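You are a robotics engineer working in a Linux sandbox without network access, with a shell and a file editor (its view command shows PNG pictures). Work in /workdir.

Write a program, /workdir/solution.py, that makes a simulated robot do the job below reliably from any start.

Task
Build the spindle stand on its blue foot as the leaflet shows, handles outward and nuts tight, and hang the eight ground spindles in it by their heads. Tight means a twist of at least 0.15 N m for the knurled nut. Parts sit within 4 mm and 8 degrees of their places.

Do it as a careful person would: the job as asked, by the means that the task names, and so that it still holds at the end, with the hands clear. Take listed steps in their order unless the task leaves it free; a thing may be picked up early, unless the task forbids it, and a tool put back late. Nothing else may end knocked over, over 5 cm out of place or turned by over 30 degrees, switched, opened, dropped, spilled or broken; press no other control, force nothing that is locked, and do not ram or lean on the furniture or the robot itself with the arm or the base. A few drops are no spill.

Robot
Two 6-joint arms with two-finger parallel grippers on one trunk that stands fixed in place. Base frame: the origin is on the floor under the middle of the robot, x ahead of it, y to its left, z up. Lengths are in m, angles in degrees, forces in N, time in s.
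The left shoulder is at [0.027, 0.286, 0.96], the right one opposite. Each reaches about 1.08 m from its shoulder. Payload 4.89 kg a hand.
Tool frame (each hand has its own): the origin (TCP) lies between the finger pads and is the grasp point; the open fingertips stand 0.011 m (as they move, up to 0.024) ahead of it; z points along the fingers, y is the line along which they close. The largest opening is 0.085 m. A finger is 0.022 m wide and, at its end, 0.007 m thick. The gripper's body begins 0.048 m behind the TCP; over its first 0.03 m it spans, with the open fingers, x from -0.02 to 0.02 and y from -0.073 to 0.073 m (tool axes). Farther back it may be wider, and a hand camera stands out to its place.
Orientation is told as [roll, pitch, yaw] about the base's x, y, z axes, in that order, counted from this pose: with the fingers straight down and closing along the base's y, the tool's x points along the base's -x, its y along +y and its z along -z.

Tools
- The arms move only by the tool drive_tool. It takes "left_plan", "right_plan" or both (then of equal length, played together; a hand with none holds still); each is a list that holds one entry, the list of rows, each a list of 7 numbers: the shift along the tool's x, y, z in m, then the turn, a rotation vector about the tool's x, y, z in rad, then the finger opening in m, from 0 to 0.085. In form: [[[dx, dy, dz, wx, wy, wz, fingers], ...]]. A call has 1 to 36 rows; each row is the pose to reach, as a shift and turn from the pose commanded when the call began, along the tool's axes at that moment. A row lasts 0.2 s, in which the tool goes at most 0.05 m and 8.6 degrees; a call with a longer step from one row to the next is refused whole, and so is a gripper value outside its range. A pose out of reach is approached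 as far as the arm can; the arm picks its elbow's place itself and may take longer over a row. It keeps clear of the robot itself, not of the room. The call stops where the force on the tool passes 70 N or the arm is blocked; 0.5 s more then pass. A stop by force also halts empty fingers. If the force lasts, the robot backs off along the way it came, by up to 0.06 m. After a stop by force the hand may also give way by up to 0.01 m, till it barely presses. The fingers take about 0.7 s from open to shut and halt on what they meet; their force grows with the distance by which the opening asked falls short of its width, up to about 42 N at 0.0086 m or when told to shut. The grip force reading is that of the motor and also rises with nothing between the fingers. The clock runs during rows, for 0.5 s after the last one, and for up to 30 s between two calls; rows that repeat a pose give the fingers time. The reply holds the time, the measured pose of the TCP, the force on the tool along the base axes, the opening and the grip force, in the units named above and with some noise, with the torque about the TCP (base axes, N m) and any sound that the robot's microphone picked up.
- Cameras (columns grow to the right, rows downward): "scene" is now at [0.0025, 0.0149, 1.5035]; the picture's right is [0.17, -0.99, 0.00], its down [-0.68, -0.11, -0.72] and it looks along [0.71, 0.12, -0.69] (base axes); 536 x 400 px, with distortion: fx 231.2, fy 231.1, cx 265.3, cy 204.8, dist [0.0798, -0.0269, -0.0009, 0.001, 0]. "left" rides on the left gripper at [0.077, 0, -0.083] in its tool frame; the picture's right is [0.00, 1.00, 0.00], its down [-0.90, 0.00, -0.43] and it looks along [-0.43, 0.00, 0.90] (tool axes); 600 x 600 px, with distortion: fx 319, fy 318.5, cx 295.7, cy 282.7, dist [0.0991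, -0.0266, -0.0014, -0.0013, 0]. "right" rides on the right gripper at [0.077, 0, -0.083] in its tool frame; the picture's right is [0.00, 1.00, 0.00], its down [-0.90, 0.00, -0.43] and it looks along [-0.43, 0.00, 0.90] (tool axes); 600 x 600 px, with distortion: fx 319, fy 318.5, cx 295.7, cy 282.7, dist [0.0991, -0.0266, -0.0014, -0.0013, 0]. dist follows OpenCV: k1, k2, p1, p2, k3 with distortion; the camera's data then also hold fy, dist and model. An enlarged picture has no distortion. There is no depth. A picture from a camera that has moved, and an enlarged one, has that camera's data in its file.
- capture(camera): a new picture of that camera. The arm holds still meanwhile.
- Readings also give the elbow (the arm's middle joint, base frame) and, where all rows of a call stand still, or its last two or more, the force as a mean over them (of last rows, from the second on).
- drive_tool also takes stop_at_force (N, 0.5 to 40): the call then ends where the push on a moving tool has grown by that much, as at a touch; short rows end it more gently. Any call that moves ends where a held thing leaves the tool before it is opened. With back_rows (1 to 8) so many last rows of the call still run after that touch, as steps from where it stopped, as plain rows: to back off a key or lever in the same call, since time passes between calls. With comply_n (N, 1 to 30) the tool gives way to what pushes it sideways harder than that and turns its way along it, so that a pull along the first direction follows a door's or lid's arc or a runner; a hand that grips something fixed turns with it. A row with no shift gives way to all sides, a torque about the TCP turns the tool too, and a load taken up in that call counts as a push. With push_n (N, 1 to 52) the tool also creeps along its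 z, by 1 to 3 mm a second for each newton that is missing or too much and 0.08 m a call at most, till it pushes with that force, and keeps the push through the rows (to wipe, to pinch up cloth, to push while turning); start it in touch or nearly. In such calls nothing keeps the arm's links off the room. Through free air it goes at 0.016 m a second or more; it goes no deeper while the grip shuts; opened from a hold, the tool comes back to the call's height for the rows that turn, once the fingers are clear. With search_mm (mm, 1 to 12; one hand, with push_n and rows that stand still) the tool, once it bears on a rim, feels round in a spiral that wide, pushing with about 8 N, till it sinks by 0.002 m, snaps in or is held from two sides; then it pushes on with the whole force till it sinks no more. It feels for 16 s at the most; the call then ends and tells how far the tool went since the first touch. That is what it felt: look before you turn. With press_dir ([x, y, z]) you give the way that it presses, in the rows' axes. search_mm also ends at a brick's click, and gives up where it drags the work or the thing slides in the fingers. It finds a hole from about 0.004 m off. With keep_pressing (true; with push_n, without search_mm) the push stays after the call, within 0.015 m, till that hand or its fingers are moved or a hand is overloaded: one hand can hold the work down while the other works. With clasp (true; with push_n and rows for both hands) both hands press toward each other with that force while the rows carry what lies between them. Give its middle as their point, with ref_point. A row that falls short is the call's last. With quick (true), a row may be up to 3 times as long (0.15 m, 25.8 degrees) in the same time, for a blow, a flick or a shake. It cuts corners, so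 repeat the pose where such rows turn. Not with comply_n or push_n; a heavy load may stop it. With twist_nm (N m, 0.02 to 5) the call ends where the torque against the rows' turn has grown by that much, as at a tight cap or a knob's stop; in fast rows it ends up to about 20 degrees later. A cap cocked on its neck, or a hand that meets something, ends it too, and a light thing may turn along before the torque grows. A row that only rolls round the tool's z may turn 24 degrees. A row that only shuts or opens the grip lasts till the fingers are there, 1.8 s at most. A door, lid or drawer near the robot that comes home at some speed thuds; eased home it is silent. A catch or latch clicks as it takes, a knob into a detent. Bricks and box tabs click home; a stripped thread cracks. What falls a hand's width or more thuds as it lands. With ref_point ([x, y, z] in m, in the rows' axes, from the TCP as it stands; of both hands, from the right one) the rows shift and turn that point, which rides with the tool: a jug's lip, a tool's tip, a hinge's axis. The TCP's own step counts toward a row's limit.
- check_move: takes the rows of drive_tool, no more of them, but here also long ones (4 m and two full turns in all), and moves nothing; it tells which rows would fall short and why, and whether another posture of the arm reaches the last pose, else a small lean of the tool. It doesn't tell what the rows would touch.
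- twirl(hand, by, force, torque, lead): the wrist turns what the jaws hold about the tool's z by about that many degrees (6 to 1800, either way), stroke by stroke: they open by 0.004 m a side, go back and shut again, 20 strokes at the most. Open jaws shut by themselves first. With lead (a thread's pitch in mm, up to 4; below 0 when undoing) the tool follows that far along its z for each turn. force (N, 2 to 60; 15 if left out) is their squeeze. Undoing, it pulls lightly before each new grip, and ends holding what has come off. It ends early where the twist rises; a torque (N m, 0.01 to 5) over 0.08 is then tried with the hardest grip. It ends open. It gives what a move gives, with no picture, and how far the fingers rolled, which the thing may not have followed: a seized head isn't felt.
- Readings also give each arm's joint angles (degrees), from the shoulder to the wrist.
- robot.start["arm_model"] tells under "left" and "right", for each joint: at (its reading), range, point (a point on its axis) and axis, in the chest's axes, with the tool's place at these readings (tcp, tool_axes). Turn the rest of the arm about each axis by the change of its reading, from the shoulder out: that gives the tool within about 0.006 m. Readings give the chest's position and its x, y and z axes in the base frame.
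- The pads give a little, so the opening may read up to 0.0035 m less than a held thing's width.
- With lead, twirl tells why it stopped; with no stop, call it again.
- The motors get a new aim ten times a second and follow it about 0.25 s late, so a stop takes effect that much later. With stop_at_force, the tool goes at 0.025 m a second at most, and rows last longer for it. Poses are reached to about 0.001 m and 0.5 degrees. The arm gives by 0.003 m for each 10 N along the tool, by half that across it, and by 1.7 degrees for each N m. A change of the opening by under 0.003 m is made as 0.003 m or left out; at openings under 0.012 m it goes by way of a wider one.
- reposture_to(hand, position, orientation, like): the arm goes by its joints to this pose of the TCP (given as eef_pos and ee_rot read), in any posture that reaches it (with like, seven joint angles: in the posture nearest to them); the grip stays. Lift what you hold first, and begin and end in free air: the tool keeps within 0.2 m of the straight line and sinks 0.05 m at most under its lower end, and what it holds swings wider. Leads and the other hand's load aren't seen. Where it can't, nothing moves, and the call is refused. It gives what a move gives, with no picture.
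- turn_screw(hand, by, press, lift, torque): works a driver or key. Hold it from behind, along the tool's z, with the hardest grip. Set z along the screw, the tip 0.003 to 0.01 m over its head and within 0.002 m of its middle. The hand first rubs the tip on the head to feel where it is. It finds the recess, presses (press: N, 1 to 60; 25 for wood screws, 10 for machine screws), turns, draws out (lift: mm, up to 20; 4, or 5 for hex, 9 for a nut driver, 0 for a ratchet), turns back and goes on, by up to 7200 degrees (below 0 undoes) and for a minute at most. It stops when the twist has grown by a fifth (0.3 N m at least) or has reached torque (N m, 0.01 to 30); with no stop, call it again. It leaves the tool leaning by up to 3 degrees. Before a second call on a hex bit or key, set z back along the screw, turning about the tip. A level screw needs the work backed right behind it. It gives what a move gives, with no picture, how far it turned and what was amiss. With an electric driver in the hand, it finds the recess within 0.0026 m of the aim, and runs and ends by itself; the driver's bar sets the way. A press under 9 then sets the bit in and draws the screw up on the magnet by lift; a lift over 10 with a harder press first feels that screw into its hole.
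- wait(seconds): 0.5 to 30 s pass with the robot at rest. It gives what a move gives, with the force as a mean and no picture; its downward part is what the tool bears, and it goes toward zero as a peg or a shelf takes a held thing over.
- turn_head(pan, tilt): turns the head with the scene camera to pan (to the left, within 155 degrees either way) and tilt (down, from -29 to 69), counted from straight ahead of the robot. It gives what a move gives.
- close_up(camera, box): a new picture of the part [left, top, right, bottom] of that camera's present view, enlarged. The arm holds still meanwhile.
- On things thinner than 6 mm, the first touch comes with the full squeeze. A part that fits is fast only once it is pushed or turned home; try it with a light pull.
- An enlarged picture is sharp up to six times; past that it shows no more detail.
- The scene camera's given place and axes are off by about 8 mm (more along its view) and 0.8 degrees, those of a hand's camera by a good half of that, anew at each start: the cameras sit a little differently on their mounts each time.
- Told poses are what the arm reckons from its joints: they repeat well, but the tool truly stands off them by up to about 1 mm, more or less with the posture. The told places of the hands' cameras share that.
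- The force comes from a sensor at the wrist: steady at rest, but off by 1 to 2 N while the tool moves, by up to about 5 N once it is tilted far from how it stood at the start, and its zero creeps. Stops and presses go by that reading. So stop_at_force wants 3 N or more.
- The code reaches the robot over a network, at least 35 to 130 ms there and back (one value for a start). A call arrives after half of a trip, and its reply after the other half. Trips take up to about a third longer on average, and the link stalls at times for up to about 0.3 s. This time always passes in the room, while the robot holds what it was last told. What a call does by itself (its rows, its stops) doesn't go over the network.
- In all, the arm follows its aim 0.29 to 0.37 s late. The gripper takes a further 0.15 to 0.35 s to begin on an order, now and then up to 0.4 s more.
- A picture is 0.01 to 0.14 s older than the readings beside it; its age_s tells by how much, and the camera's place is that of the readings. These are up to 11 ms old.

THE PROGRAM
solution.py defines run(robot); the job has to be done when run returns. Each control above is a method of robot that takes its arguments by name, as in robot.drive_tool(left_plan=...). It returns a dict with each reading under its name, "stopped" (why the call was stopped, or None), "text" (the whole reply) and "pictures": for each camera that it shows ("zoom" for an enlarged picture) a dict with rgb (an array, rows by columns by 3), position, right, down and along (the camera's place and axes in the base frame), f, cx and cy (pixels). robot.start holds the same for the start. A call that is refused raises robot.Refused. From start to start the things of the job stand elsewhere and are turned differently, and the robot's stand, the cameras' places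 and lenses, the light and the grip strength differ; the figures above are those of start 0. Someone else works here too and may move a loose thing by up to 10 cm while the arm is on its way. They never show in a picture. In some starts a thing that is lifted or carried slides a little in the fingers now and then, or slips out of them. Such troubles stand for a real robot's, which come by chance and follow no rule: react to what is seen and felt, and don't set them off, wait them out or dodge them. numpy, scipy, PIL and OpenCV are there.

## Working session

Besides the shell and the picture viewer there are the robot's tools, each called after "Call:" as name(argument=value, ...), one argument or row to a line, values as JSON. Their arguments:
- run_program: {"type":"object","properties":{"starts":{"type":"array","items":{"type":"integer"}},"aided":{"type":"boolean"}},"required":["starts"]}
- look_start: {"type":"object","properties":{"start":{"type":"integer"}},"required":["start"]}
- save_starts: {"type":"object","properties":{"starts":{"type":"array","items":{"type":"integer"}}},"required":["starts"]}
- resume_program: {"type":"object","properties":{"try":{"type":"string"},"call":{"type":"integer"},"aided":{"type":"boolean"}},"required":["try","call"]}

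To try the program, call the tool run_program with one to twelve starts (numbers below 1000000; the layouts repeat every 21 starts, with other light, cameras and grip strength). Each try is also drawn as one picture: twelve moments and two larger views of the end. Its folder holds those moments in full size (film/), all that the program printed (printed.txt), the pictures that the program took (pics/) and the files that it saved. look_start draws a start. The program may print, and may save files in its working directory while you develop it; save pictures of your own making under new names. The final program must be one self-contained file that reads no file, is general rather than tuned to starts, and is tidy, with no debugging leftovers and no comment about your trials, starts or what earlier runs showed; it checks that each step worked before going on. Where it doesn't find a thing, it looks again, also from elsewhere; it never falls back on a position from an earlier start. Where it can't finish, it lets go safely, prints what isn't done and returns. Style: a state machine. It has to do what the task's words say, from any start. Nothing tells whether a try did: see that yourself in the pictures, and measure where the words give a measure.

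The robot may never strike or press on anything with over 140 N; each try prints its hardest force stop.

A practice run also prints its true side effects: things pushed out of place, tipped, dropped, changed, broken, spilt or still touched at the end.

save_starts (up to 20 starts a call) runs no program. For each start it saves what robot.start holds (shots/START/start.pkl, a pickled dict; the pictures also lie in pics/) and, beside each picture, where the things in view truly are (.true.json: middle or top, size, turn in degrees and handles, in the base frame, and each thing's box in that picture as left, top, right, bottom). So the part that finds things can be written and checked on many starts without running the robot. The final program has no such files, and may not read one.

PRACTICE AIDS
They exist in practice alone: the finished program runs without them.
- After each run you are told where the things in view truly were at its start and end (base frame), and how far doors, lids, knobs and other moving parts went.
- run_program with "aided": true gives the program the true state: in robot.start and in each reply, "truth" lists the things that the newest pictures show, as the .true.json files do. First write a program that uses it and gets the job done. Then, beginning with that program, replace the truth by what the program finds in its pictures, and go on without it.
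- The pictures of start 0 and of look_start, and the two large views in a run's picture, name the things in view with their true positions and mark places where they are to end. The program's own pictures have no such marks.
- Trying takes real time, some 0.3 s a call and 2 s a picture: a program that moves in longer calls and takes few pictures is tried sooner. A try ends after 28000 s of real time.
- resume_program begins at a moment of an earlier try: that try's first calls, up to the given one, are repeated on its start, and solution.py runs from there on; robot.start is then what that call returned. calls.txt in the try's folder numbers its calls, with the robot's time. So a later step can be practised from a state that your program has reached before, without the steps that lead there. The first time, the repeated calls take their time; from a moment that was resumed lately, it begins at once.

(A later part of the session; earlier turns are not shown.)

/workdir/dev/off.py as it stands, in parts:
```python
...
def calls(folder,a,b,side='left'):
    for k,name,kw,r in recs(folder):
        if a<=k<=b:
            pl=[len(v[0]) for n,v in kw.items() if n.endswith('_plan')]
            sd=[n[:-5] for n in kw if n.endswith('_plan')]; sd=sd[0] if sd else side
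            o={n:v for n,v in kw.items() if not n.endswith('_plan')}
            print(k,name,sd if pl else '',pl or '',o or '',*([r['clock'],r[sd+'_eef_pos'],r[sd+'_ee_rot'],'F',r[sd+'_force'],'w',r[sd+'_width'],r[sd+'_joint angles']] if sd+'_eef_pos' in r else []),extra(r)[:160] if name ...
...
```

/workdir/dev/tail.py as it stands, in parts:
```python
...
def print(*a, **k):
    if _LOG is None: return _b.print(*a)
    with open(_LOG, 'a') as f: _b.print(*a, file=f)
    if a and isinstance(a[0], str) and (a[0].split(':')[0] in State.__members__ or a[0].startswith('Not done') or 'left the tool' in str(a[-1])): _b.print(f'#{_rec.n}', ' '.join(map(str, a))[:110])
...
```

Call:
run_program(
  starts=[30,31,32,33,34,35,36,37,38,39,40,28],
  aided=true,
)

```text
start 30: the program ran to its end; ended at 1928 s after 824 calls; force stops 0; side effects: none; picture: runs/024_start30/film.png
truly, at the start (base frame, m): stand foot middle [0.744, 0.143, 0.757], turned 6.0 degrees; hole plate middle [0.85, 0.442, 0.775], turned -86.0 degrees; lifting handle middle [0.699, 0.466, 0.754], turned 76.0 degrees; lifting handle middle [0.7, 0.361, 0.754], turned -86.0 degrees; stand leg middle [0.727, -0.079, 0.83], turned -82.0 degrees; stand leg middle [0.735, -0.138, 0.83], turned -82.0 degrees; stand leg middle [0.744, -0.197, 0.83], turned -82.0 degrees; stand leg middle [0.752, -0.257, 0.83], turned -82.0 degrees; ground spindle middle [0.843, -0.04, 0.772], turned -82.0 degrees; ground spindle middle [0.847, -0.071, 0.772], turned -82.0 degrees; ground spindle middle [0.852, -0.103, 0.772], turned -82.0 degrees; ground spindle middle [0.856, -0.135, 0.772], turned -82.0 degrees; ground spindle middle [0.861, -0.166, 0.772], turned -82.0 degrees; ground spindle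 middle [0.865, -0.198, 0.772], turned -82.0 degrees; ground spindle middle [0.87, -0.23, 0.772], turned -82.0 degrees; ground spindle middle [0.874, -0.261, 0.772], turned -82.0 degrees
truly, at the end (base frame, m): stand foot middle [0.736, 0.136, 0.757], turned 90.0 degrees; hole plate middle [0.736, 0.135, 0.877], turned -90.0 degrees; lifting handle middle [0.737, 0.024, 0.884], turned -90.0 degrees; lifting handle middle [0.735, 0.246, 0.884], turned 90.0 degrees; stand leg middle [0.785, 0.231, 0.824], turned -1.0 degrees; stand leg middle [0.786, 0.041, 0.824], turned -1.0 degrees; stand leg middle [0.685, 0.23, 0.824], turned -2.0 degrees; stand leg middle [0.686, 0.04, 0.824], turned -91.0 degrees; ground spindle middle [0.758, 0.19, 0.836], turned 9.0 degrees; ground spindle middle [0.758, 0.153, 0.836], turned 7.0 degrees; ground spindle middle [0.758, 0.118, 0.836], turned 6.0 degrees; ground spindle middle [0.759, 0.082, 0.836], turned 7.0 degrees; ground spindle middle [0.713, 0.189, 0.836], turned 9.0 degrees; ground spindle middle [0.714, 0.153, 0.836], turned -8.0 degrees; ground spindle middle [0.714, 0.118, 0.836], turned 8.0 degrees; ground spindle middle [0.715, 0.081, 0.836], turned -10.0 degrees
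#222 FETCH_HANDLE: the handle is no longer where it was

start 31: the program ran to its end; ended at 1829 s after 740 calls; force stops 0; side effects: none; picture: runs/024_start31/film.png
truly, at the start (base frame, m): stand foot middle [0.755, 0.131, 0.757], turned -87.0 degrees; hole plate middle [0.824, 0.461, 0.775], turned -88.0 degrees; lifting handle middle [0.614, 0.505, 0.754], turned 143.0 degrees; lifting handle middle [0.671, 0.351, 0.754], turned -82.0 degrees; stand leg middle [0.663, -0.093, 0.83], turned -93.0 degrees; stand leg middle [0.659, -0.153, 0.83], turned -93.0 degrees; stand leg middle [0.656, -0.213, 0.83], turned -93.0 degrees; stand leg middle [0.653, -0.273, 0.83], turned -93.0 degrees; ground spindle middle [0.784, -0.077, 0.772], turned -93.0 degrees; ground spindle middle [0.782, -0.109, 0.772], turned -93.0 degrees; ground spindle middle [0.78, -0.141, 0.772], turned -93.0 degrees; ground spindle middle [0.779, -0.173, 0.772], turned -93.0 degrees; ground spindle middle [0.777, -0.205, 0.772], turned -93.0 degrees; ground spindle middle [0.775, -0.237, 0.772], turned -93.0 degrees; ground spindle middle [0.774, -0.269, 0.772], turned -93.0 degrees; ground spindle middle [0.772, -0.301, 0.772], turned -93.0 degrees
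truly, at the end (base frame, m): stand foot middle [0.651, 0.14, 0.757], turned -90.0 degrees; hole plate middle [0.651, 0.14, 0.877], turned -90.0 degrees; lifting handle middle [0.651, 0.029, 0.884], turned -90.0 degrees; lifting handle middle [0.652, 0.251, 0.884], turned 91.0 degrees; stand leg middle [0.702, 0.235, 0.824], turned -2.0 degrees; stand leg middle [0.602, 0.235, 0.824], turned -1.0 degrees; stand leg middle [0.601, 0.045, 0.824], turned -92.0 degrees; ground spindle middle [0.673, 0.194, 0.836], turned 0.0 degrees; ground spindle middle [0.673, 0.158, 0.836], turned 6.0 degrees; ground spindle middle [0.673, 0.121, 0.836], turned 2.0 degrees; ground spindle middle [0.673, 0.086, 0.836], turned 0.0 degrees; ground spindle middle [0.629, 0.194, 0.836], turned 7.0 degrees; ground spindle middle [0.628, 0.158, 0.836], turned 6.0 degrees; ground spindle middle [0.629, 0.122, 0.836], turned 1.0 degrees; ground spindle middle [0.629, 0.085, 0.836], turned 3.0 degrees; knurled nut middle [0.702, 0.235, 0.897], turned -102.0 degrees
#710 HANG_SPINDLE: the stand is no longer where it was

start 32: the program ran to its end; ended at 130 s after 98 calls; force stops 0; side effects: none; picture: runs/024_start32/film.png
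truly, at the start (base frame, m): stand foot middle [0.83, 0.255, 0.757], turned -22.0 degrees; hole plate middle [0.891, 0.575, 0.775], turned -93.0 degrees; lifting handle middle [0.728, 0.707, 0.754], turned 10.0 degrees; lifting handle middle [0.736, 0.557, 0.754], turned -33.0 degrees; stand leg middle [0.765, 0.06, 0.83], turned -90.0 degrees; stand leg middle [0.765, 0.0, 0.83], turned -90.0 degrees; stand leg middle [0.765, -0.06, 0.83], turned -90.0 degrees; stand leg middle [0.765, -0.12, 0.83], turned -90.0 degrees; ground spindle middle [0.885, 0.082, 0.772], turned -90.0 degrees; ground spindle middle [0.885, 0.05, 0.772], turned -90.0 degrees; ground spindle middle [0.885, 0.018, 0.772], turned -90.0 degrees; ground spindle middle [0.885, -0.014, 0.772], turned -90.0 degrees; ground spindle middle [0.885, -0.046, 0.772], turned -90.0 degrees; ground spindle middle [0.885, -0.078, 0.772], turned -90.0 degrees; ground spindle middle [0.885, -0.11, 0.772], turned -90.0 degrees; ground spindle middle [0.885, -0.142, 0.772], turned -90.0 degrees
truly, at the end (base frame, m): stand foot middle [0.83, 0.255, 0.757], turned -22.0 degrees; hole plate middle [0.891, 0.575, 0.775], turned -93.0 degrees; lifting handle middle [0.728, 0.707, 0.754], turned 10.0 degrees; lifting handle middle [0.736, 0.557, 0.754], turned -33.0 degrees; stand leg middle [0.765, 0.06, 0.83], turned -90.0 degrees; stand leg middle [0.765, 0.0, 0.83], turned -90.0 degrees; stand leg middle [0.765, -0.06, 0.83], turned -90.0 degrees; stand leg middle [0.765, -0.12, 0.83], turned -90.0 degrees; ground spindle middle [0.885, 0.082, 0.772], turned -90.0 degrees; ground spindle middle [0.885, 0.05, 0.772], turned -90.0 degrees; ground spindle middle [0.885, 0.018, 0.772], turned -90.0 degrees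; ground spindle middle [0.885, -0.014, 0.772], turned -90.0 degrees; ground spindle middle [0.885, -0.046, 0.772], turned -90.0 degrees; ground spindle middle [0.885, -0.078, 0.772], turned -90.0 degrees; ground spindle middle [0.885, -0.11, 0.772], turned -90.0 degrees; ground spindle middle [0.885, -0.142, 0.772], turned -90.0 degrees
#16 SURVEY: the rack was not found
#32 SURVEY: the rack was not found
#48 SURVEY: the rack was not found
#64 SURVEY: the rack was not found
#80 SURVEY: the rack was not found
#96 SURVEY: the rack was not found
#96 Not done: 1 x foot, 4 x leg, 1 x plate, 2 x handle, 4 x nut, 8 x spindle

start 33: the program ran to its end; ended at 1446 s after 581 calls; force stops 0; side effects: rack nut on the floor; picture: runs/024_start33/film.png
truly, at the start (base frame, m): stand foot middle [0.711, 0.136, 0.757], turned 14.0 degrees; hole plate middle [0.804, 0.453, 0.775], turned -86.0 degrees; lifting handle middle [0.594, 0.546, 0.754], turned 14.0 degrees; lifting handle middle [0.658, 0.401, 0.754], turned 136.0 degrees; stand leg middle [0.651, -0.092, 0.83], turned -80.0 degrees; stand leg middle [0.661, -0.151, 0.83], turned -80.0 degrees; stand leg middle [0.671, -0.21, 0.83], turned -80.0 degrees; stand leg middle [0.681, -0.269, 0.83], turned -80.0 degrees; ground spindle middle [0.766, -0.05, 0.772], turned -80.0 degrees; ground spindle middle [0.771, -0.081, 0.772], turned -80.0 degrees; ground spindle middle [0.777, -0.113, 0.772], turned -80.0 degrees; ground spindle middle [0.782, -0.145, 0.772], turned -80.0 degrees; ground spindle middle [0.787, -0.176, 0.772], turned -80.0 degrees; ground spindle middle [0.793, -0.208, 0.772], turned -80.0 degrees; ground spindle middle [0.798, -0.239, 0.772], turned -80.0 degrees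; ground spindle middle [0.803, -0.271, 0.772], turned -80.0 degrees
truly, at the end (base frame, m): stand foot middle [0.658, 0.136, 0.757], turned 89.0 degrees; hole plate middle [0.658, 0.136, 0.877], turned -90.0 degrees; lifting handle middle [0.658, 0.247, 0.884], turned 89.0 degrees; lifting handle middle [0.657, 0.025, 0.884], turned -90.0 degrees; stand leg middle [0.708, 0.23, 0.824], turned -2.0 degrees; stand leg middle [0.609, 0.231, 0.824], turned -2.0 degrees; stand leg middle [0.607, 0.041, 0.824], turned -90.0 degrees; ground spindle middle [0.766, -0.05, 0.772], turned -80.0 degrees; ground spindle middle [0.771, -0.082, 0.772], turned -80.0 degrees; ground spindle middle [0.777, -0.113, 0.772], turned -80.0 degrees; ground spindle middle [0.782, -0.145, 0.772], turned -80.0 degrees; ground spindle middle [0.787, -0.176, 0.772], turned -80.0 degrees; ground spindle middle [0.793, -0.208, 0.772], turned -80.0 degrees; ground spindle middle [0.798, -0.239, 0.772], turned -80.0 degrees; ground spindle middle [0.803, -0.271, 0.772], turned -80.0 degrees; knurled nut middle [0.708, 0.23, 0.897], turned 149.0 degrees
#406    [406 drive_tool] heard: thud | stopped in row 12 (left hand): the held thing left the tool; the commanded p
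#406 SET_NUT: the left arm was stopped: stopped in row 12 (left hand): the held thing left the tool; the commanded 
#438 FIND_NUT: the nut could not be made out
#473 FIND_NUT: the nut could not be made out
#508 FIND_NUT: the nut could not be made out
#543 FIND_NUT: the nut could not be made out
#578 FIND_NUT: the nut could not be made out
#578 Not done: 1 x nut, 8 x spindle

start 34: the program ran to its end; ended at 2197 s after 955 calls; force stops 0; side effects: none; picture: runs/024_start34/film.png
truly, at the start (base frame, m): stand foot middle [0.838, 0.186, 0.757], turned -176.0 degrees; hole plate middle [0.926, 0.584, 0.775], turned -92.0 degrees; lifting handle middle [0.694, 0.574, 0.754], turned 166.0 degrees; lifting handle middle [0.807, 0.477, 0.754], turned 10.0 degrees; stand leg middle [0.765, 0.01, 0.83], turned -90.0 degrees; stand leg middle [0.765, -0.05, 0.83], turned -90.0 degrees; stand leg middle [0.765, -0.11, 0.83], turned -90.0 degrees; stand leg middle [0.765, -0.17, 0.83], turned -90.0 degrees; ground spindle middle [0.885, 0.032, 0.772], turned -90.0 degrees; ground spindle middle [0.885, 0.0, 0.772], turned -90.0 degrees; ground spindle middle [0.885, -0.032, 0.772], turned -90.0 degrees; ground spindle middle [0.885, -0.064, 0.772], turned -90.0 degrees; ground spindle middle [0.885, -0.096, 0.772], turned -90.0 degrees; ground spindle middle [0.885, -0.128, 0.772], turned -90.0 degrees; ground spindle middle [0.885, -0.16, 0.772], turned -90.0 degrees; ground spindle middle [0.885, -0.192, 0.772], turned -90.0 degrees
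truly, at the end (base frame, m): stand foot middle [0.739, 0.253, 0.757], turned -90.0 degrees; hole plate middle [0.739, 0.253, 0.877], turned -90.0 degrees; lifting handle middle [0.739, 0.142, 0.884], turned -90.0 degrees; lifting handle middle [0.739, 0.363, 0.884], turned 90.0 degrees; stand leg middle [0.788, 0.348, 0.824], turned -1.0 degrees; stand leg middle [0.689, 0.347, 0.824], turned 0.0 degrees; stand leg middle [0.69, 0.158, 0.824], turned -91.0 degrees; ground spindle middle [0.762, 0.307, 0.836], turned -11.0 degrees; ground spindle middle [0.762, 0.271, 0.836], turned -11.0 degrees; ground spindle middle [0.762, 0.234, 0.836], turned -11.0 degrees; ground spindle middle [0.762, 0.198, 0.836], turned -11.0 degrees; ground spindle middle [0.718, 0.306, 0.836], turned -10.0 degrees; ground spindle middle [0.718, 0.271, 0.836], turned -12.0 degrees; ground spindle middle [0.718, 0.235, 0.836], turned -11.0 degrees; ground spindle middle [0.718, 0.199, 0.836], turned -11.0 degrees; knurled nut middle [0.788, 0.348, 0.897], turned 92.0 degrees
#283 TURN_NUT: the nut is no longer where it was
#320 TURN_NUT: the fingers met something
#356 TURN_NUT: the fingers met something
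#382 TURN_NUT: the nut would not stand upright
#506 TURN_NUT: the fingers met something

start 35: the program ran to its end; ended at 1895 s after 773 calls; force stops 0; side effects: none; picture: runs/024_start35/film.png
truly, at the start (base frame, m): stand foot middle [0.743, 0.229, 0.757], turned -84.0 degrees; hole plate middle [0.9, 0.576, 0.775], turned -85.0 degrees; lifting handle middle [0.723, 0.653, 0.754], turned 51.0 degrees; lifting handle middle [0.811, 0.493, 0.754], turned 172.0 degrees; stand leg middle [0.708, 0.023, 0.83], turned -96.0 degrees; stand leg middle [0.702, -0.037, 0.83], turned -96.0 degrees; stand leg middle [0.696, -0.097, 0.83], turned -96.0 degrees; stand leg middle [0.69, -0.156, 0.83], turned -96.0 degrees; ground spindle middle [0.829, 0.032, 0.772], turned -96.0 degrees; ground spindle middle [0.826, 0.001, 0.772], turned -96.0 degrees; ground spindle middle [0.823, -0.031, 0.772], turned -96.0 degrees; ground spindle middle [0.82, -0.063, 0.772], turned -96.0 degrees; ground spindle middle [0.816, -0.095, 0.772], turned -96.0 degrees; ground spindle middle [0.813, -0.127, 0.772], turned -96.0 degrees; ground spindle middle [0.81, -0.159, 0.772], turned -96.0 degrees; ground spindle middle [0.807, -0.19, 0.772], turned -96.0 degrees
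truly, at the end (base frame, m): stand foot middle [0.696, 0.244, 0.757], turned -82.0 degrees; hole plate middle [0.696, 0.243, 0.877], turned -82.0 degrees; lifting handle middle [0.68, 0.353, 0.884], turned 98.0 degrees; lifting handle middle [0.711, 0.133, 0.884], turned -82.0 degrees; stand leg middle [0.732, 0.345, 0.824], turned 7.0 degrees; stand leg middle [0.633, 0.331, 0.824], turned 7.0 degrees; stand leg middle [0.659, 0.143, 0.824], turned -84.0 degrees; ground spindle middle [0.71, 0.3, 0.836], turned -4.0 degrees; ground spindle middle [0.716, 0.264, 0.836], turned -1.0 degrees; ground spindle middle [0.721, 0.228, 0.836], turned -1.0 degrees; ground spindle middle [0.725, 0.193, 0.836], turned 16.0 degrees; ground spindle middle [0.667, 0.294, 0.836], turned 2.0 degrees; ground spindle middle [0.672, 0.257, 0.836], turned -2.0 degrees; ground spindle middle [0.677, 0.222, 0.836], turned 4.0 degrees; ground spindle middle [0.681, 0.187, 0.836], turned 8.0 degrees; knurled nut middle [0.732, 0.345, 0.897], turned -124.0 degrees
#206 SEAT_PLATE: there is no free way for the left arm

start 36: the program ran to its end; ended at 2670 s after 895 calls; force stops 0; side effects: none; picture: runs/024_start36/film.png
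truly, at the start (base frame, m): stand foot middle [0.715, 0.264, 0.757], turned 109.0 degrees; hole plate middle [0.886, 0.594, 0.775], turned -86.0 degrees; lifting handle middle [0.735, 0.697, 0.754], turned -59.0 degrees; lifting handle middle [0.719, 0.509, 0.754], turned 169.0 degrees; stand leg middle [0.726, 0.047, 0.83], turned -92.0 degrees; stand leg middle [0.724, -0.013, 0.83], turned -92.0 degrees; stand leg middle [0.722, -0.073, 0.83], turned -92.0 degrees; stand leg middle [0.72, -0.133, 0.83], turned -92.0 degrees; ground spindle middle [0.847, 0.065, 0.772], turned -92.0 degrees; ground spindle middle [0.845, 0.033, 0.772], turned -92.0 degrees; ground spindle middle [0.844, 0.001, 0.772], turned -92.0 degrees; ground spindle middle [0.843, -0.031, 0.772], turned -92.0 degrees; ground spindle middle [0.842, -0.063, 0.772], turned -92.0 degrees; ground spindle middle [0.841, -0.095, 0.772], turned -92.0 degrees; ground spindle middle [0.84, -0.127, 0.772], turned -92.0 degrees; ground spindle middle [0.839, -0.159, 0.772], turned -92.0 degrees
truly, at the end (base frame, m): stand foot middle [0.721, 0.27, 0.757], turned 97.0 degrees; hole plate middle [0.721, 0.27, 0.877], turned -83.0 degrees; lifting handle middle [0.734, 0.16, 0.884], turned -83.0 degrees; lifting handle middle [0.708, 0.38, 0.884], turned 97.0 degrees; stand leg middle [0.759, 0.37, 0.824], turned 6.0 degrees; stand leg middle [0.66, 0.358, 0.824], turned 5.0 degrees; stand leg middle [0.683, 0.17, 0.824], turned -85.0 degrees; ground spindle middle [0.737, 0.326, 0.836], turned 17.0 degrees; ground spindle middle [0.74, 0.29, 0.836], turned 64.0 degrees; ground spindle middle [0.745, 0.255, 0.836], turned 2.0 degrees; ground spindle middle [0.75, 0.219, 0.836], turned 4.0 degrees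; ground spindle middle [0.693, 0.321, 0.836], turned -1.0 degrees; ground spindle middle [0.697, 0.286, 0.836], turned 2.0 degrees; ground spindle middle [0.819, -0.091, 0.768], turned 31.0 degrees; ground spindle middle [0.701, 0.25, 0.836], turned 3.0 degrees; knurled nut middle [0.759, 0.37, 0.897], turned -25.0 degrees
#486 TIGHTEN_NUT: the nut is not tight
#739    [739 drive_tool] heard: thud | stopped in row 12 (right hand): the held thing left the tool; the commanded 
#739 PASS_SPINDLE: the right arm was stopped: stopped in row 12 (right hand): the held thing left the tool; the com
#795 FETCH_SPINDLE: the spindle is no longer where it was
#814 FETCH_SPINDLE: the spindle is no longer where it was
#833 FETCH_SPINDLE: the spindle is no longer where it was
#852 FETCH_SPINDLE: the spindle is no longer where it was
#871 FETCH_SPINDLE: the spindle is no longer where it was
#890 FETCH_SPINDLE: the spindle is no longer where it was
#890 Not done: 1 x spindle

start 37: the program crashed; ended at 260 s after 169 calls; force stops 0; side effects: none; picture: runs/024_start37/film.png
truly, at the start (base frame, m): stand foot middle [0.816, 0.163, 0.757], turned -87.0 degrees; hole plate middle [0.905, 0.515, 0.775], turned -79.0 degrees; lifting handle middle [0.751, 0.615, 0.754], turned 132.0 degrees; lifting handle middle [0.814, 0.407, 0.754], turned -154.0 degrees; stand leg middle [0.788, -0.038, 0.83], turned -96.0 degrees; stand leg middle [0.783, -0.098, 0.83], turned -96.0 degrees; stand leg middle [0.777, -0.158, 0.83], turned -96.0 degrees; stand leg middle [0.771, -0.217, 0.83], turned -96.0 degrees; ground spindle middle [0.91, -0.028, 0.772], turned -96.0 degrees; ground spindle middle [0.907, -0.06, 0.772], turned -96.0 degrees; ground spindle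 middle [0.904, -0.092, 0.772], turned -96.0 degrees; ground spindle middle [0.901, -0.124, 0.772], turned -96.0 degrees; ground spindle middle [0.897, -0.156, 0.772], turned -96.0 degrees; ground spindle middle [0.894, -0.188, 0.772], turned -96.0 degrees; ground spindle middle [0.891, -0.219, 0.772], turned -96.0 degrees; ground spindle middle [0.888, -0.251, 0.772], turned -96.0 degrees
truly, at the end (base frame, m): stand foot middle [0.745, 0.179, 0.757], turned -90.0 degrees; hole plate middle [0.905, 0.515, 0.775], turned -79.0 degrees; lifting handle middle [0.751, 0.615, 0.754], turned 132.0 degrees; lifting handle middle [0.814, 0.407, 0.754], turned -154.0 degrees; stand leg middle [0.795, 0.274, 0.824], turned 0.0 degrees; stand leg middle [0.796, 0.084, 0.824], turned 0.0 degrees; stand leg middle [0.695, 0.274, 0.824], turned -90.0 degrees; stand leg middle [0.771, -0.218, 0.83], turned -96.0 degrees; ground spindle middle [0.91, -0.028, 0.772], turned -96.0 degrees; ground spindle middle [0.907, -0.06, 0.772], turned -96.0 degrees; ground spindle middle [0.904, -0.092, 0.772], turned -96.0 degrees; ground spindle middle [0.901, -0.124, 0.772], turned -96.0 degrees; ground spindle middle [0.897, -0.156, 0.772], turned -96.0 degrees; ground spindle middle [0.894, -0.188, 0.772], turned -96.0 degrees; ground spindle middle [0.891, -0.219, 0.772], turned -96.0 degrees; ground spindle middle [0.888, -0.251, 0.772], turned -96.0 degrees
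#39 PLACE_FOOT: the foot is no longer where it was
Traceback (most recent call last):
  File "solution.py", line 2624, in run
    Job(begin(robot)).run()
    ~~~~~~~~~~~~~~~~~~~~~^^
  File "solution.py", line 2318, in run
    self.state = getattr(self, self.state.name.lower())()
                 ~~~~~~~~~~~~~~~~~~~~~~~~~~~~~~~~~~~~~~^^
  File "solution.py", line 2389, in fetch_leg
    self.held = fetch_leg(bench)
                ~~~~~~~~~^^^^^^^
  File "solution.py", line 1378, in fetch_leg
    leg = bench.standing_legs.pop(0)
IndexError: pop from empty list

start 38: the program ran to its end; ended at 1944 s after 756 calls; force stops 0; side effects: none; picture: runs/024_start38/film.png
truly, at the start (base frame, m): stand foot middle [0.69, 0.083, 0.757], turned 167.0 degrees; hole plate middle [0.803, 0.461, 0.775], turned -98.0 degrees; lifting handle middle [0.674, 0.535, 0.754], turned 171.0 degrees; lifting handle middle [0.654, 0.344, 0.754], turned 166.0 degrees; stand leg middle [0.676, -0.099, 0.83], turned -88.0 degrees; stand leg middle [0.678, -0.159, 0.83], turned -88.0 degrees; stand leg middle [0.681, -0.219, 0.83], turned -88.0 degrees; stand leg middle [0.683, -0.279, 0.83], turned -88.0 degrees; ground spindle middle [0.795, -0.072, 0.772], turned -88.0 degrees; ground spindle middle [0.796, -0.104, 0.772], turned -88.0 degrees; ground spindle middle [0.797, -0.136, 0.772], turned -88.0 degrees; ground spindle middle [0.799, -0.168, 0.772], turned -88.0 degrees; ground spindle middle [0.8, -0.2, 0.772], turned -88.0 degrees; ground spindle middle [0.801, -0.232, 0.772], turned -88.0 degrees; ground spindle middle [0.803, -0.264, 0.772], turned -88.0 degrees; ground spindle middle [0.804, -0.296, 0.772], turned -88.0 degrees
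truly, at the end (base frame, m): stand foot middle [0.676, 0.124, 0.757], turned 90.0 degrees; hole plate middle [0.675, 0.124, 0.877], turned -90.0 degrees; lifting handle middle [0.675, 0.014, 0.884], turned -90.0 degrees; lifting handle middle [0.675, 0.234, 0.884], turned 90.0 degrees; stand leg middle [0.726, 0.219, 0.824], turned -1.0 degrees; stand leg middle [0.725, 0.029, 0.824], turned -1.0 degrees; stand leg middle [0.626, 0.219, 0.824], turned 0.0 degrees; stand leg middle [0.625, 0.03, 0.824], turned -92.0 degrees; ground spindle middle [0.698, 0.177, 0.836], turned 11.0 degrees; ground spindle middle [0.697, 0.143, 0.836], turned 4.0 degrees; ground spindle middle [0.697, 0.106, 0.836], turned 6.0 degrees; ground spindle middle [0.698, 0.069, 0.836], turned 11.0 degrees; ground spindle middle [0.654, 0.178, 0.836], turned 2.0 degrees; ground spindle middle [0.654, 0.142, 0.836], turned 7.0 degrees; ground spindle middle [0.654, 0.105, 0.836], turned 1.0 degrees; ground spindle middle [0.654, 0.07, 0.836], turned 2.0 degrees
#277    [277 drive_tool] heard: thud | stopped in row 13 (right hand): the held thing left the tool; the commanded 
#277 TURN_NUT: the right arm was stopped: stopped in row 13 (right hand): the held thing left the tool; the command

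start 39: the program ran to its end; ended at 581 s after 372 calls; force stops 0; side effects: none; picture: runs/024_start39/film.png
truly, at the start (base frame, m): stand foot middle [0.848, 0.126, 0.757], turned 87.0 degrees; hole plate middle [0.884, 0.431, 0.775], turned -86.0 degrees; lifting handle middle [0.76, 0.561, 0.754], turned 3.0 degrees; lifting handle middle [0.764, 0.416, 0.754], turned 129.0 degrees; stand leg middle [0.761, -0.078, 0.83], turned -87.0 degrees; stand leg middle [0.764, -0.138, 0.83], turned -87.0 degrees; stand leg middle [0.767, -0.198, 0.83], turned -87.0 degrees; stand leg middle [0.77, -0.258, 0.83], turned -87.0 degrees; ground spindle middle [0.88, -0.05, 0.772], turned -87.0 degrees; ground spindle middle [0.882, -0.082, 0.772], turned -87.0 degrees; ground spindle middle [0.883, -0.114, 0.772], turned -87.0 degrees; ground spindle middle [0.885, -0.146, 0.772], turned -87.0 degrees; ground spindle middle [0.886, -0.178, 0.772], turned -87.0 degrees; ground spindle middle [0.888, -0.21, 0.772], turned -87.0 degrees; ground spindle middle [0.889, -0.242, 0.772], turned -87.0 degrees; ground spindle middle [0.89, -0.274, 0.772], turned -87.0 degrees
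truly, at the end (base frame, m): stand foot middle [0.741, 0.127, 0.757], turned 90.0 degrees; hole plate middle [0.741, 0.128, 0.877], turned -90.0 degrees; lifting handle middle [0.741, 0.238, 0.884], turned 91.0 degrees; lifting handle middle [0.742, 0.017, 0.884], turned -90.0 degrees; stand leg middle [0.791, 0.223, 0.824], turned 0.0 degrees; stand leg middle [0.791, 0.033, 0.824], turned 1.0 degrees; stand leg middle [0.691, 0.222, 0.824], turned 0.0 degrees; stand leg middle [0.691, 0.032, 0.824], turned -90.0 degrees; ground spindle middle [0.88, -0.05, 0.772], turned -87.0 degrees; ground spindle middle [0.882, -0.082, 0.772], turned -87.0 degrees; ground spindle middle [0.883, -0.114, 0.772], turned -87.0 degrees; ground spindle middle [0.885, -0.146, 0.772], turned -87.0 degrees; ground spindle middle [0.886, -0.178, 0.772], turned -87.0 degrees; ground spindle middle [0.888, -0.21, 0.772], turned -87.0 degrees; ground spindle middle [0.889, -0.242, 0.772], turned -87.0 degrees; ground spindle middle [0.89, -0.274, 0.772], turned -87.0 degrees
#257 FETCH_NUT: there is no free way for the left arm
#280 FETCH_NUT: there is no free way for the left arm
#303 FETCH_NUT: there is no free way for the left arm
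#326 FETCH_NUT: there is no free way for the left arm
#349 FETCH_NUT: there is no free way for the left arm
#372 FETCH_NUT: there is no free way for the left arm
#372 Not done: 4 x nut, 8 x spindle

start 40: the program ran to its end; ended at 957 s after 477 calls; force stops 0; side effects: none; picture: runs/024_start40/film.png
truly, at the start (base frame, m): stand foot middle [0.83, 0.175, 0.757], turned 9.0 degrees; hole plate middle [0.964, 0.551, 0.775], turned -86.0 degrees; lifting handle middle [0.803, 0.599, 0.754], turned -81.0 degrees; lifting handle middle [0.867, 0.447, 0.754], turned 5.0 degrees; stand leg middle [0.793, -0.048, 0.83], turned -90.0 degrees; stand leg middle [0.793, -0.108, 0.83], turned -90.0 degrees; stand leg middle [0.792, -0.168, 0.83], turned -90.0 degrees; stand leg middle [0.792, -0.228, 0.83], turned -90.0 degrees; ground spindle middle [0.913, -0.026, 0.772], turned -90.0 degrees; ground spindle middle [0.913, -0.058, 0.772], turned -90.0 degrees; ground spindle middle [0.913, -0.09, 0.772], turned -90.0 degrees; ground spindle middle [0.913, -0.122, 0.772], turned -90.0 degrees; ground spindle middle [0.912, -0.154, 0.772], turned -90.0 degrees; ground spindle middle [0.912, -0.186, 0.772], turned -90.0 degrees; ground spindle middle [0.912, -0.218, 0.772], turned -90.0 degrees; ground spindle middle [0.912, -0.25, 0.772], turned -90.0 degrees
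truly, at the end (base frame, m): stand foot middle [0.741, 0.194, 0.757], turned 90.0 degrees; hole plate middle [0.742, 0.194, 0.877], turned -90.0 degrees; lifting handle middle [0.742, 0.305, 0.884], turned 90.0 degrees; lifting handle middle [0.742, 0.083, 0.885], turned -90.0 degrees; stand leg middle [0.791, 0.29, 0.824], turned -2.0 degrees; stand leg middle [0.791, 0.1, 0.824], turned 0.0 degrees; stand leg middle [0.691, 0.289, 0.824], turned 0.0 degrees; stand leg middle [0.691, 0.1, 0.824], turned -90.0 degrees; ground spindle middle [0.913, -0.026, 0.772], turned -90.0 degrees; ground spindle middle [0.913, -0.058, 0.772], turned -90.0 degrees; ground spindle middle [0.913, -0.09, 0.772], turned -90.0 degrees; ground spindle middle [0.913, -0.122, 0.772], turned -90.0 degrees; ground spindle middle [0.912, -0.154, 0.772], turned -90.0 degrees; ground spindle middle [0.912, -0.186, 0.772], turned -90.0 degrees; ground spindle middle [0.912, -0.218, 0.772], turned -90.0 degrees; ground spindle middle [0.912, -0.25, 0.772], turned -90.0 degrees
#342 TURN_NUT: the right arm was stopped: stopped in row 27 (right hand): the arm was blocked (forearm on something
#376 TURN_NUT: the right arm was stopped: stopped in row 25 (right hand): the arm was blocked (forearm on something
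#402 TURN_NUT: there is no free way for the right arm
#426 TURN_NUT: there is no free way for the right arm
#450 TURN_NUT: the nut would not stand upright
#474 TURN_NUT: there is no free way for the right arm
#474 Not done: 3 x nut, 8 x spindle

start 28: the program ran to its end; ended at 430 s after 264 calls; force stops 0; side effects: rack leg on the floor; picture: runs/024_start28/film.png
truly, at the start (base frame, m): stand foot middle [0.878, 0.189, 0.757], turned -93.0 degrees; hole plate middle [0.9, 0.506, 0.775], turned -95.0 degrees; lifting handle middle [0.738, 0.618, 0.754], turned 49.0 degrees; lifting handle middle [0.727, 0.38, 0.754], turned -16.0 degrees; stand leg middle [0.759, -0.032, 0.83], turned -83.0 degrees; stand leg middle [0.766, -0.091, 0.83], turned -83.0 degrees; stand leg middle [0.773, -0.151, 0.83], turned -83.0 degrees; stand leg middle [0.78, -0.21, 0.83], turned -83.0 degrees; ground spindle middle [0.875, 0.004, 0.772], turned -83.0 degrees; ground spindle middle [0.879, -0.027, 0.772], turned -83.0 degrees; ground spindle middle [0.883, -0.059, 0.772], turned -83.0 degrees; ground spindle middle [0.887, -0.091, 0.772], turned -83.0 degrees; ground spindle middle [0.89, -0.123, 0.772], turned -83.0 degrees; ground spindle middle [0.894, -0.155, 0.772], turned -83.0 degrees; ground spindle middle [0.898, -0.186, 0.772], turned -83.0 degrees; ground spindle middle [0.902, -0.218, 0.772], turned -83.0 degrees
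truly, at the end (base frame, m): stand foot middle [0.753, 0.179, 0.757], turned -89.0 degrees; hole plate middle [0.9, 0.506, 0.775], turned -95.0 degrees; lifting handle middle [0.738, 0.618, 0.754], turned 49.0 degrees; lifting handle middle [0.727, 0.38, 0.754], turned -16.0 degrees; stand leg middle [0.802, 0.275, 0.824], turned 1.0 degrees; stand leg middle [0.805, 0.085, 0.824], turned 1.0 degrees; stand leg middle [-0.366, 0.333, 0.006], turned 2.0 degrees; stand leg middle [0.78, -0.21, 0.83], turned -83.0 degrees; ground spindle middle [0.875, 0.004, 0.772], turned -83.0 degrees; ground spindle middle [0.879, -0.027, 0.772], turned -83.0 degrees; ground spindle middle [0.883, -0.059, 0.772], turned -83.0 degrees; ground spindle middle [0.886, -0.091, 0.772], turned -83.0 degrees; ground spindle middle [0.89, -0.123, 0.772], turned -83.0 degrees; ground spindle middle [0.894, -0.155, 0.772], turned -83.0 degrees; ground spindle middle [0.898, -0.186, 0.772], turned -83.0 degrees; ground spindle middle [0.902, -0.218, 0.772], turned -83.0 degrees
#169 SEAT_LEG: the leg would not enter its socket
#189 SEAT_LEG: the leg does not stand in its socket
#208 FETCH_LEG: no leg was found
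#226 FETCH_LEG: no leg was found
#244 FETCH_LEG: no leg was found
#262 FETCH_LEG: no leg was found
#262 Not done: 2 x leg, 1 x plate, 2 x handle, 4 x nut, 8 x spindle
```

```bash
cd /workdir; cat > /tmp/a.py <<'E'
exec(open('dev/off.py').read())
calls('024_start33',400,407); print()
calls('024_start36',734,740,'right'); print()
calls('024_start38',270,278,'right'); print()
calls('024_start28',136,190)
E
python3 /tmp/a.py | cut -c1-260; sed -n '/== #1[3-9][0-9] /,/== #19/p' runs/024_start28/log.txt | cut -c1-200 | head -60
```

```text
400 drive_tool left [2]  1144.5 [0.6112, -0.1305, 0.8088] [0.0, 0.1, 15.0] F [-0.3, -0.2, 0.0] w 0.0296 [35.0, 49.4, 0.0, 69.0, 118.3, 89.9, 50.0] 
401 drive_tool left [2]  1145.6 [0.6104, -0.1308, 0.8089] [0.0, 0.1, 15.0] F [-0.3, 0.0, 0.3] w 0.0296 [35.1, 49.3, 0.0, 69.1, 118.3, 89.9, 50.1] 
402 drive_tool left [3] {'stop_at_force': 6} 1147.7 [0.6101, -0.1305, 0.7781] [0.0, 0.1, 15.0] F [0.4, 0.1, 0.8] w 0.0296 [35.1, 51.5, 0.0, 70.0, 121.4, 89.9, 50.1] 
403 drive_tool left [1]  1149.0 [0.6101, -0.1304, 0.7781] [0.0, 0.1, 15.0] F [0.3, 0.6, 0.6] w 0.0216 [35.1, 51.5, 0.0, 70.0, 121.4, 89.9, 50.1] 
404 drive_tool left [4]  1150.5 [0.6099, -0.1307, 0.8082] [0.0, 0.1, 15.0] F [0.0, -0.4, -0.7] w 0.0216 [35.1, 49.3, 0.0, 69.2, 118.5, 89.9, 50.1] 
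405 check_move left [18]  every row is in reach
406 drive_tool left [18]  1153.6 [0.611, 0.017, 1.0087] [-0.3, -0.2, -27.7] F [0.6, -0.2, -0.4] w 0.0 [24.7, 26.1, 0.0, 77.3, 103.6, 89.7, -2.9] heard: thud | stopped in row 12 (left hand): the held thing left the tool; the commanded pose is now the measured o
407 drive_tool left [1]  1155.2 [0.6109, 0.0171, 1.0087] [-0.2, -0.1, -27.6] F [0.6, -0.4, 0.0] w 0.012 [24.8, 26.2, 0.0, 77.2, 103.5, 89.8, -2.8] heard: thud, thud, thud, thud

734 drive_tool right [2]  2409.5 [0.8276, -0.1261, 0.8214] [-0.2, -10.0, -1.4] F [-0.2, 0.0, 0.9] w 0.0191 [12.3, 50.6, 0.0, 67.8, 128.1, 92.6, 13.5] 
735 drive_tool right [3] {'stop_at_force': 6} 2411.8 [0.8327, -0.126, 0.7876] [-0.2, -10.0, -1.4] F [-0.6, 0.5, 1.1] w 0.0191 [12.2, 53.7, 0.0, 67.4, 130.8, 92.6, 13.4] 
736 drive_tool right [1]  2413.2 [0.8327, -0.126, 0.7878] [-0.2, -10.0, -1.5] F [-0.4, 0.5, 1.1] w 0.008 [12.3, 53.7, 0.0, 67.4, 130.8, 92.6, 13.5] 
737 drive_tool right [5]  2414.9 [0.8328, -0.1269, 0.8279] [-0.2, -10.0, -1.4] F [-0.2, 0.3, -0.5] w 0.008 [12.2, 50.8, 0.0, 66.4, 126.9, 92.6, 13.4] 
738 check_move right [23]  every row is in reach
739 drive_tool right [23]  2417.9 [0.796, -0.0583, 0.9805] [14.2, -24.7, 27.7] F [-0.6, 0.6, 0.5] w 0.0 [10.7, 36.7, 0.0, 74.4, 130.8, 69.4, -16.5] heard: thud | stopped in row 12 (right hand): the held thing left the tool; the commanded pose is now the measur
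740 drive_tool right [1]  2419.2 [0.7961, -0.0576, 0.9807] [14.2, -24.7, 27.6] F [-1.4, 0.3, 0.5] w 0.012 [10.7, 36.7, 0.0, 74.3, 130.8, 69.3, -16.4] 

270 check_move right [25]  every row is in reach
271 drive_tool right [25]  436.4 [0.5407, -0.0759, 0.7979] [0.0, -10.1, -89.9] F [-0.2, 0.4, 0.8] w 0.0304 [26.2, 31.9, 0.0, 102.9, 130.4, 99.1, 116.5] 
272 close_up   {'camera': 'right', 'box': [251, 245, 351, 345]} 
273 drive_tool right [3] {'stop_at_force': 6} 438.7 [0.5407, -0.081, 0.7671] [0.0, -10.1, -89.9] F [-0.1, 0.1, 0.8] w 0.0304 [25.8, 34.8, 0.0, 104.3, 134.6, 99.1, 116.1] 
274 drive_tool right [1]  440.1 [0.5406, -0.0809, 0.7672] [0.0, -10.1, -89.9] F [-0.1, -0.1, 0.8] w 0.0221 [25.8, 34.7, 0.0, 104.3, 134.6, 99.1, 116.1] 
275 drive_tool right [5]  441.8 [0.5407, -0.081, 0.8069] [0.0, -10.1, -89.9] F [0.0, 0.8, -1.0] w 0.0221 [25.8, 30.7, 0.0, 103.3, 129.6, 99.1, 116.1] 
276 check_move right [30]  every row is in reach
277 drive_tool right [30]  445.1 [0.5784, -0.0736, 0.9825] [1.7, -15.3, -47.2] F [0.3, 0.4, -0.4] w 0.0 [26.9, 18.7, 0.0, 95.0, 119.6, 104.2, 73.1] heard: thud | stopped in row 13 (right hand): the held thing left the tool; the commanded pose is now the measur
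278 drive_tool right [1]  446.5 [0.5784, -0.0738, 0.9825] [1.7, -15.3, -47.3] F [-0.3, 0.6, -0.5] w 0.0122 [26.9, 18.6, 0.0, 95.0, 119.6, 104.2, 73.1] 

136 drive_tool left [3]  233.0 [0.6929, 0.2737, 0.8522] [-0.8, -39.7, 1.4] F [-0.7, -0.6, 1.3] w 0.012 [1.5, 31.7, 0.0, 120.7, 192.0, 91.1, 2.2] 
137 drive_tool left [2]  234.0 [0.6934, 0.2726, 0.8519] [-0.8, -39.7, 1.4] F [-0.4, -0.8, 1.5] w 0.012 [1.7, 31.7, 0.0, 120.6, 192.0, 91.2, 2.3] 
138 drive_tool left [2]  235.2 [0.6934, 0.2726, 0.8519] [-0.8, -39.7, 1.4] F [-0.5, -0.4, 1.4] w 0.012 [1.7, 31.7, 0.0, 120.6, 192.0, 91.2, 2.3] 
139 drive_tool left [2]  236.3 [0.693, 0.2737, 0.8519] [-0.8, -39.7, 1.4] F [-0.2, -0.1, 1.3] w 0.012 [1.5, 31.7, 0.0, 120.6, 192.1, 91.1, 2.2] 
140 drive_tool left [6] {'stop_at_force': 5} 237.8 [0.693, 0.2737, 0.8479] [-0.8, -39.7, 1.4] F [-0.1, -0.7, 2.3] w 0.012 [1.5, 32.3, 0.0, 120.7, 192.7, 91.1, 2.2] stopped in row 4 (left hand): the force on the tool changed by as much as was asked; the command
141 close_up   {'camera': 'left', 'box': [243, 174, 343, 274]} 
142 drive_tool left [2]  238.9 [0.6933, 0.2736, 0.8521] [-0.8, -39.7, 1.4] F [-1.0, -0.6, 1.3] w 0.012 [1.5, 31.7, 0.0, 120.6, 192.1, 91.1, 2.2] 
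143 drive_tool left [3]  240.2 [0.6977, 0.2735, 0.8504] [0.0, -40.1, 0.9] F [-0.3, -0.6, 0.8] w 0.012 [1.8, 32.4, 0.0, 120.0, 192.5, 91.7, 2.1] 
144 drive_tool left [2]  241.3 [0.6977, 0.2735, 0.8505] [0.0, -40.1, 0.9] F [-0.4, -0.4, 1.1] w 0.012 [1.8, 32.4, 0.0, 120.0, 192.5, 91.7, 2.1] 
145 drive_tool left [2]  242.3 [0.6968, 0.2723, 0.8503] [0.0, -40.1, 0.9] F [-0.5, -0.3, 1.0] w 0.012 [1.9, 32.4, 0.0, 120.0, 192.6, 91.8, 2.2] 
146 drive_tool left [2]  243.4 [0.6969, 0.2723, 0.8504] [0.0, -40.1, 0.9] F [-0.7, -0.3, 1.1] w 0.012 [1.9, 32.4, 0.0, 120.0, 192.6, 91.8, 2.2] 
147 drive_tool left [6] {'stop_at_force': 5} 244.8 [0.6967, 0.2725, 0.8476] [0.0, -40.1, 0.9] F [-0.6, -0.2, 1.7] w 0.012 [1.9, 32.8, 0.0, 120.0, 193.0, 91.8, 2.1] stopped in row 4 (left hand): the force on the tool changed by as much as was asked; the command
148 close_up   {'camera': 'left', 'box': [244, 168, 344, 268]} 
149 drive_tool left [2] {'push_n': 8, 'search_mm': 2.0, 'press_dir': [0.6441236297613864, 0.0, 0.7649214009184317]} 262.2 [0.6961, 0.2727, 0.8457] [-0.1, -41.0, 0.1] F [2.1, -0.3, 9.7] w 0.012 [1.6, 33.4, 0.0, 120.6, 194.9, 91.0, 1.3] the left tool went since 
150 drive_tool left [2]  263.2 [0.6953, 0.2723, 0.8459] [-0.2, -40.5, 0.7] F [0.0, -0.2, 2.3] w 0.012 [1.7, 33.1, 0.0, 120.5, 194.0, 91.4, 1.8] 
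151 drive_tool left [3]  264.5 [0.6972, 0.2737, 0.8511] [-0.3, -39.9, 1.2] F [-0.3, -0.6, 0.9] w 0.012 [1.7, 32.3, 0.0, 120.0, 192.2, 91.6, 2.3] 
152 drive_tool left [6] {'stop_at_force': 5} 266.0 [0.6975, 0.2735, 0.8458] [-0.3, -40.0, 1.3] F [-0.2, -0.3, 2.1] w 0.012 [1.7, 33.0, 0.0, 120.0, 192.9, 91.6, 2.3] stopped in row 5 (left hand): the force on the tool changed by as much as was asked; the comman
153 close_up   {'camera': 'left', 'box': [243, 171, 343, 271]} 
154 drive_tool left [2]  267.2 [0.6973, 0.2734, 0.8497] [-0.3, -39.9, 1.2] F [-0.8, 0.1, 1.0] w 0.012 [1.7, 32.5, 0.0, 120.0, 192.4, 91.6, 2.3] 
155 drive_tool left [3]  268.4 [0.701, 0.2729, 0.8485] [-0.3, -40.0, 1.2] F [-0.9, -0.6, 0.8] w 0.012 [1.8, 32.9, 0.0, 119.3, 192.2, 91.7, 2.3] 
156 drive_tool left [2]  269.5 [0.7009, 0.2741, 0.8483] [-0.3, -39.9, 1.2] F [-0.6, -0.4, 1.3] w 0.012 [1.7, 32.9, 0.0, 119.4, 192.2, 91.6, 2.2] 
157 drive_tool left [2]  270.6 [0.7012, 0.273, 0.8482] [-0.3, -40.0, 1.2] F [-0.5, -0.6, 1.5] w 0.012 [1.8, 32.9, 0.0, 119.3, 192.2, 91.7, 2.3] 
158 drive_tool left [2]  271.7 [0.7012, 0.2736, 0.8491] [-0.3, -39.9, 1.2] F [-0.1, -0.6, 1.4] w 0.012 [1.7, 32.8, 0.0, 119.4, 192.1, 91.6, 2.2] 
159 drive_tool left [6] {'stop_at_force': 5} 273.1 [0.7014, 0.2734, 0.845] [-0.3, -40.0, 1.3] F [-0.1, -0.3, 1.8] w 0.012 [1.7, 33.4, 0.0, 119.4, 192.7, 91.6, 2.3] stopped in row 4 (left hand): the force on the tool changed by as much as was asked; the command
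160 close_up   {'camera': 'left', 'box': [244, 167, 344, 267]} 
161 drive_tool left [2] {'push_n': 8, 'search_mm': 2.0, 'press_dir': [0.6427876096865395, 0.004010980997430924, 0.7660339423712919]} 290.5 [0.7022, 0.2731, 0.8426] [-0.2, -40.0, 0.2] F [1.2, -1.3, 10.5] w 0.012 [1.5, 33.8, 0.0, 119.3, 193.1, 90.9, 1.3] the lef
162 drive_tool left [2]  291.5 [0.7013, 0.273, 0.8429] [-0.1, -40.1, 1.2] F [0.3, -0.5, 2.7] w 0.012 [1.8, 33.8, 0.0, 119.4, 193.2, 91.8, 2.3] 
163 drive_tool left [3]  292.8 [0.7019, 0.273, 0.8475] [-0.2, -40.0, 1.2] F [-0.7, 0.0, 1.3] w 0.012 [1.8, 33.1, 0.0, 119.2, 192.3, 91.8, 2.3] 
164 drive_tool left [2]  293.9 [0.7016, 0.2741, 0.8475] [-0.2, -40.0, 1.2] F [-0.6, -0.5, 1.2] w 0.012 [1.7, 33.1, 0.0, 119.3, 192.4, 91.7, 2.2] 
165 drive_tool left [2]  294.9 [0.702, 0.273, 0.8472] [-0.2, -40.0, 1.2] F [-0.6, -0.5, 1.5] w 0.012 [1.8, 33.2, 0.0, 119.2, 192.4, 91.8, 2.3] 
166 drive_tool left [2]  296.0 [0.7021, 0.274, 0.8472] [-0.2, -40.0, 1.2] F [-0.3, 0.1, 1.4] w 0.012 [1.7, 33.2, 0.0, 119.3, 192.4, 91.7, 2.2] 
167 drive_tool left [6] {'stop_at_force': 5} 297.5 [0.7021, 0.2735, 0.8425] [-0.2, -40.1, 1.3] F [0.2, -0.8, 2.5] w 0.012 [1.8, 33.9, 0.0, 119.2, 193.1, 91.7, 2.3] stopped in row 4 (left hand): the force on the tool changed by as much as was asked; the command
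168 close_up   {'camera': 'left', 'box': [243, 171, 343, 271]} 
169 drive_tool left [2]  298.7 [0.7022, 0.2733, 0.8465] [-0.2, -40.0, 1.2] F [-0.2, -0.3, 1.2] w 0.012 [1.8, 33.3, 0.0, 119.2, 192.5, 91.8, 2.3] 
170 drive_tool left [8] {'stop_at_force': 20} 305.8 [0.7026, 0.2735, 1.0064] [-0.2, -40.0, 1.2] F [-0.5, -0.3, 0.9] w 0.012 [1.8, 14.7, 0.0, 113.7, 168.4, 91.8, 2.3] 
171 check_move left [10]  every row is in reach
172 drive_tool left [10]  308.5 [0.64, 0.4605, 1.0501] [-0.4, -39.7, 1.3] F [-0.4, -0.6, 1.1] w 0.012 [-23.5, -0.7, 0.0, 123.0, 159.8, 75.7, -17.5] 
173 check_move right [19]  every row is in reach
174 drive_tool right [19]  313.1 [0.725, 0.1587, 1.0718] [0.0, -10.0, 40.9] F [1.3, -0.2, 0.4] w 0.0852 [31.9, 55.1, 0.0, 21.7, 86.7, 88.5, -8.9] 
175 capture   {'camera': 'right'} 
176 check_move right [19]  every row is in reach
177 drive_tool right [19]  318.5 [0.4815, -0.4204, 1.0792] [0.1, 0.2, 0.3] F [1.3, 0.2, 0.2] w 0.0852 [-18.6, -11.9, 0.0, 109.9, 97.8, 90.0, -18.9] 
178 check_move left [10]  every row is in reach
179 drive_tool left [10]  321.3 [0.6949, 0.2743, 0.9194] [0.0, -40.0, 1.3] F [-0.5, -0.2, 1.5] w 0.012 [1.8, 23.2, 0.0, 119.1, 182.3, 91.9, 2.3] 
180 capture   {'camera': 'left'} 
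181 drive_tool left [5]  323.0 [0.6946, 0.2725, 0.8763] [0.6, -39.9, 0.9] F [-0.5, -0.7, 1.6] w 0.012 [2.2, 28.7, 0.0, 119.9, 188.4, 92.6, 2.4] 
182 capture   {'camera': 'left'} 
183 drive_tool left [4]  324.6 [0.6944, 0.273, 0.8534] [0.0, -39.9, 1.3] F [-0.7, -0.1, 1.7] w 0.012 [2.0, 31.8, 0.0, 120.3, 192.0, 92.1, 2.5] 
184 drive_tool left [6] {'stop_at_force': 5} 326.6 [0.6946, 0.2731, 0.8442] [0.0, -39.9, 1.3] F [-0.4, -0.2, 1.7] w 0.012 [2.0, 33.1, 0.0, 120.3, 193.3, 92.1, 2.5] stopped in row 6 (left hand): the force on the tool changed by as much as was asked; the command
185 drive_tool left [9] {'stop_at_force': 10} 327.9 [0.6949, 0.2731, 0.8437] [0.0, -39.9, 1.3] F [-0.5, -0.5, 1.6] w 0.012 [2.0, 33.1, 0.0, 120.3, 193.2, 92.1, 2.5] stopped in row 3 (left hand): the force on the tool changed by as much as was asked; the comman
186 drive_tool left [2] {'push_n': 20, 'search_mm': 1.0, 'press_dir': [0.6414496315691578, 0.0, 0.7671651518152995]} 337.0 [0.6923, 0.2714, 0.818] [-0.2, -39.0, 2.0] F [0.1, -0.6, 2.6] w 0.012 [2.3, 36.3, 0.0, 120.2, 195.3, 92.4, 3.3] the left tool went since 
187 drive_tool left [1]  338.2 [0.6923, 0.2714, 0.8179] [-0.3, -38.9, 2.0] F [-0.5, -0.4, 2.4] w 0.0352 [2.3, 36.2, 0.0, 120.2, 195.3, 92.4, 3.3] 
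188 drive_tool left [5]  339.9 [0.6553, 0.2707, 0.8646] [-0.3, -38.9, 2.0] F [-0.8, -0.3, 1.7] w 0.0352 [2.5, 27.0, 0.0, 125.9, 191.7, 92.6, 3.6] heard: thud
189 capture   {'camera': 'left'} 
190 drive_tool left [7] {'stop_at_force': 20} 346.3 [0.6543, 0.2702, 1.0052] [-0.3, -38.9, 2.0] F [-0.7, -0.6, 1.7] w 0.0352 [2.6, 9.2, 0.0, 120.2, 168.3, 92.6, 3.6] 
== #169 RECOVER t=299 real=384 cpu=16
#175 foot [0.7514 0.1793 0.7731] -88.9649 0.9292 0.7237
== #177 SEAT_LEG t=318 real=411 cpu=17
#180 leg in hand 2.0 0.2186 0.8235
#182 hover [-0.3717  0.7942  0.    ] 0.9062
#182 leg in hand 0.0 0.3286 0.6471
#184 down True [ 0.2293 -0.1939 -6.7274] [-0.4 -0.2  1.7]
   [186 drive_tool] the left tool went since the first touch: [-0.0024, -0.0017, -0.0255] | stopped in row 2 (left hand): it sank and bears again, or is held from two sides; the commanded pose is now 
#186 home [ -3.2889  -2.0947 -32.9971] [ 0.1 -0.6  2.6]
   [188 drive_tool] heard: thud
#189 seated [0.0006 0.1913 0.1927] 0.2874 0.4815
SEAT_LEG: the leg does not stand in its socket
== #189 RECOVER t=340 real=445 cpu=18
#193 foot [0.7506 0.1805 0.7736] -89.061 0.9251 0.7544
#199   sits leg_shape [0.0063 0.1727 0.1498] 0.7963
#199   sits leg_shape [-0.0698  0.0503 -0.1025] 0.8426
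#199   sits leg_shape [-0.0802  0.174   0.5814] 0.1204
#199   sits leg_shape [ 0.0423 -0.0256  0.1858] 0.1481
#199 review [0, 1] False [] [] [] []
== #199 FETCH_LEG t=354 real=460 cpu=19
```

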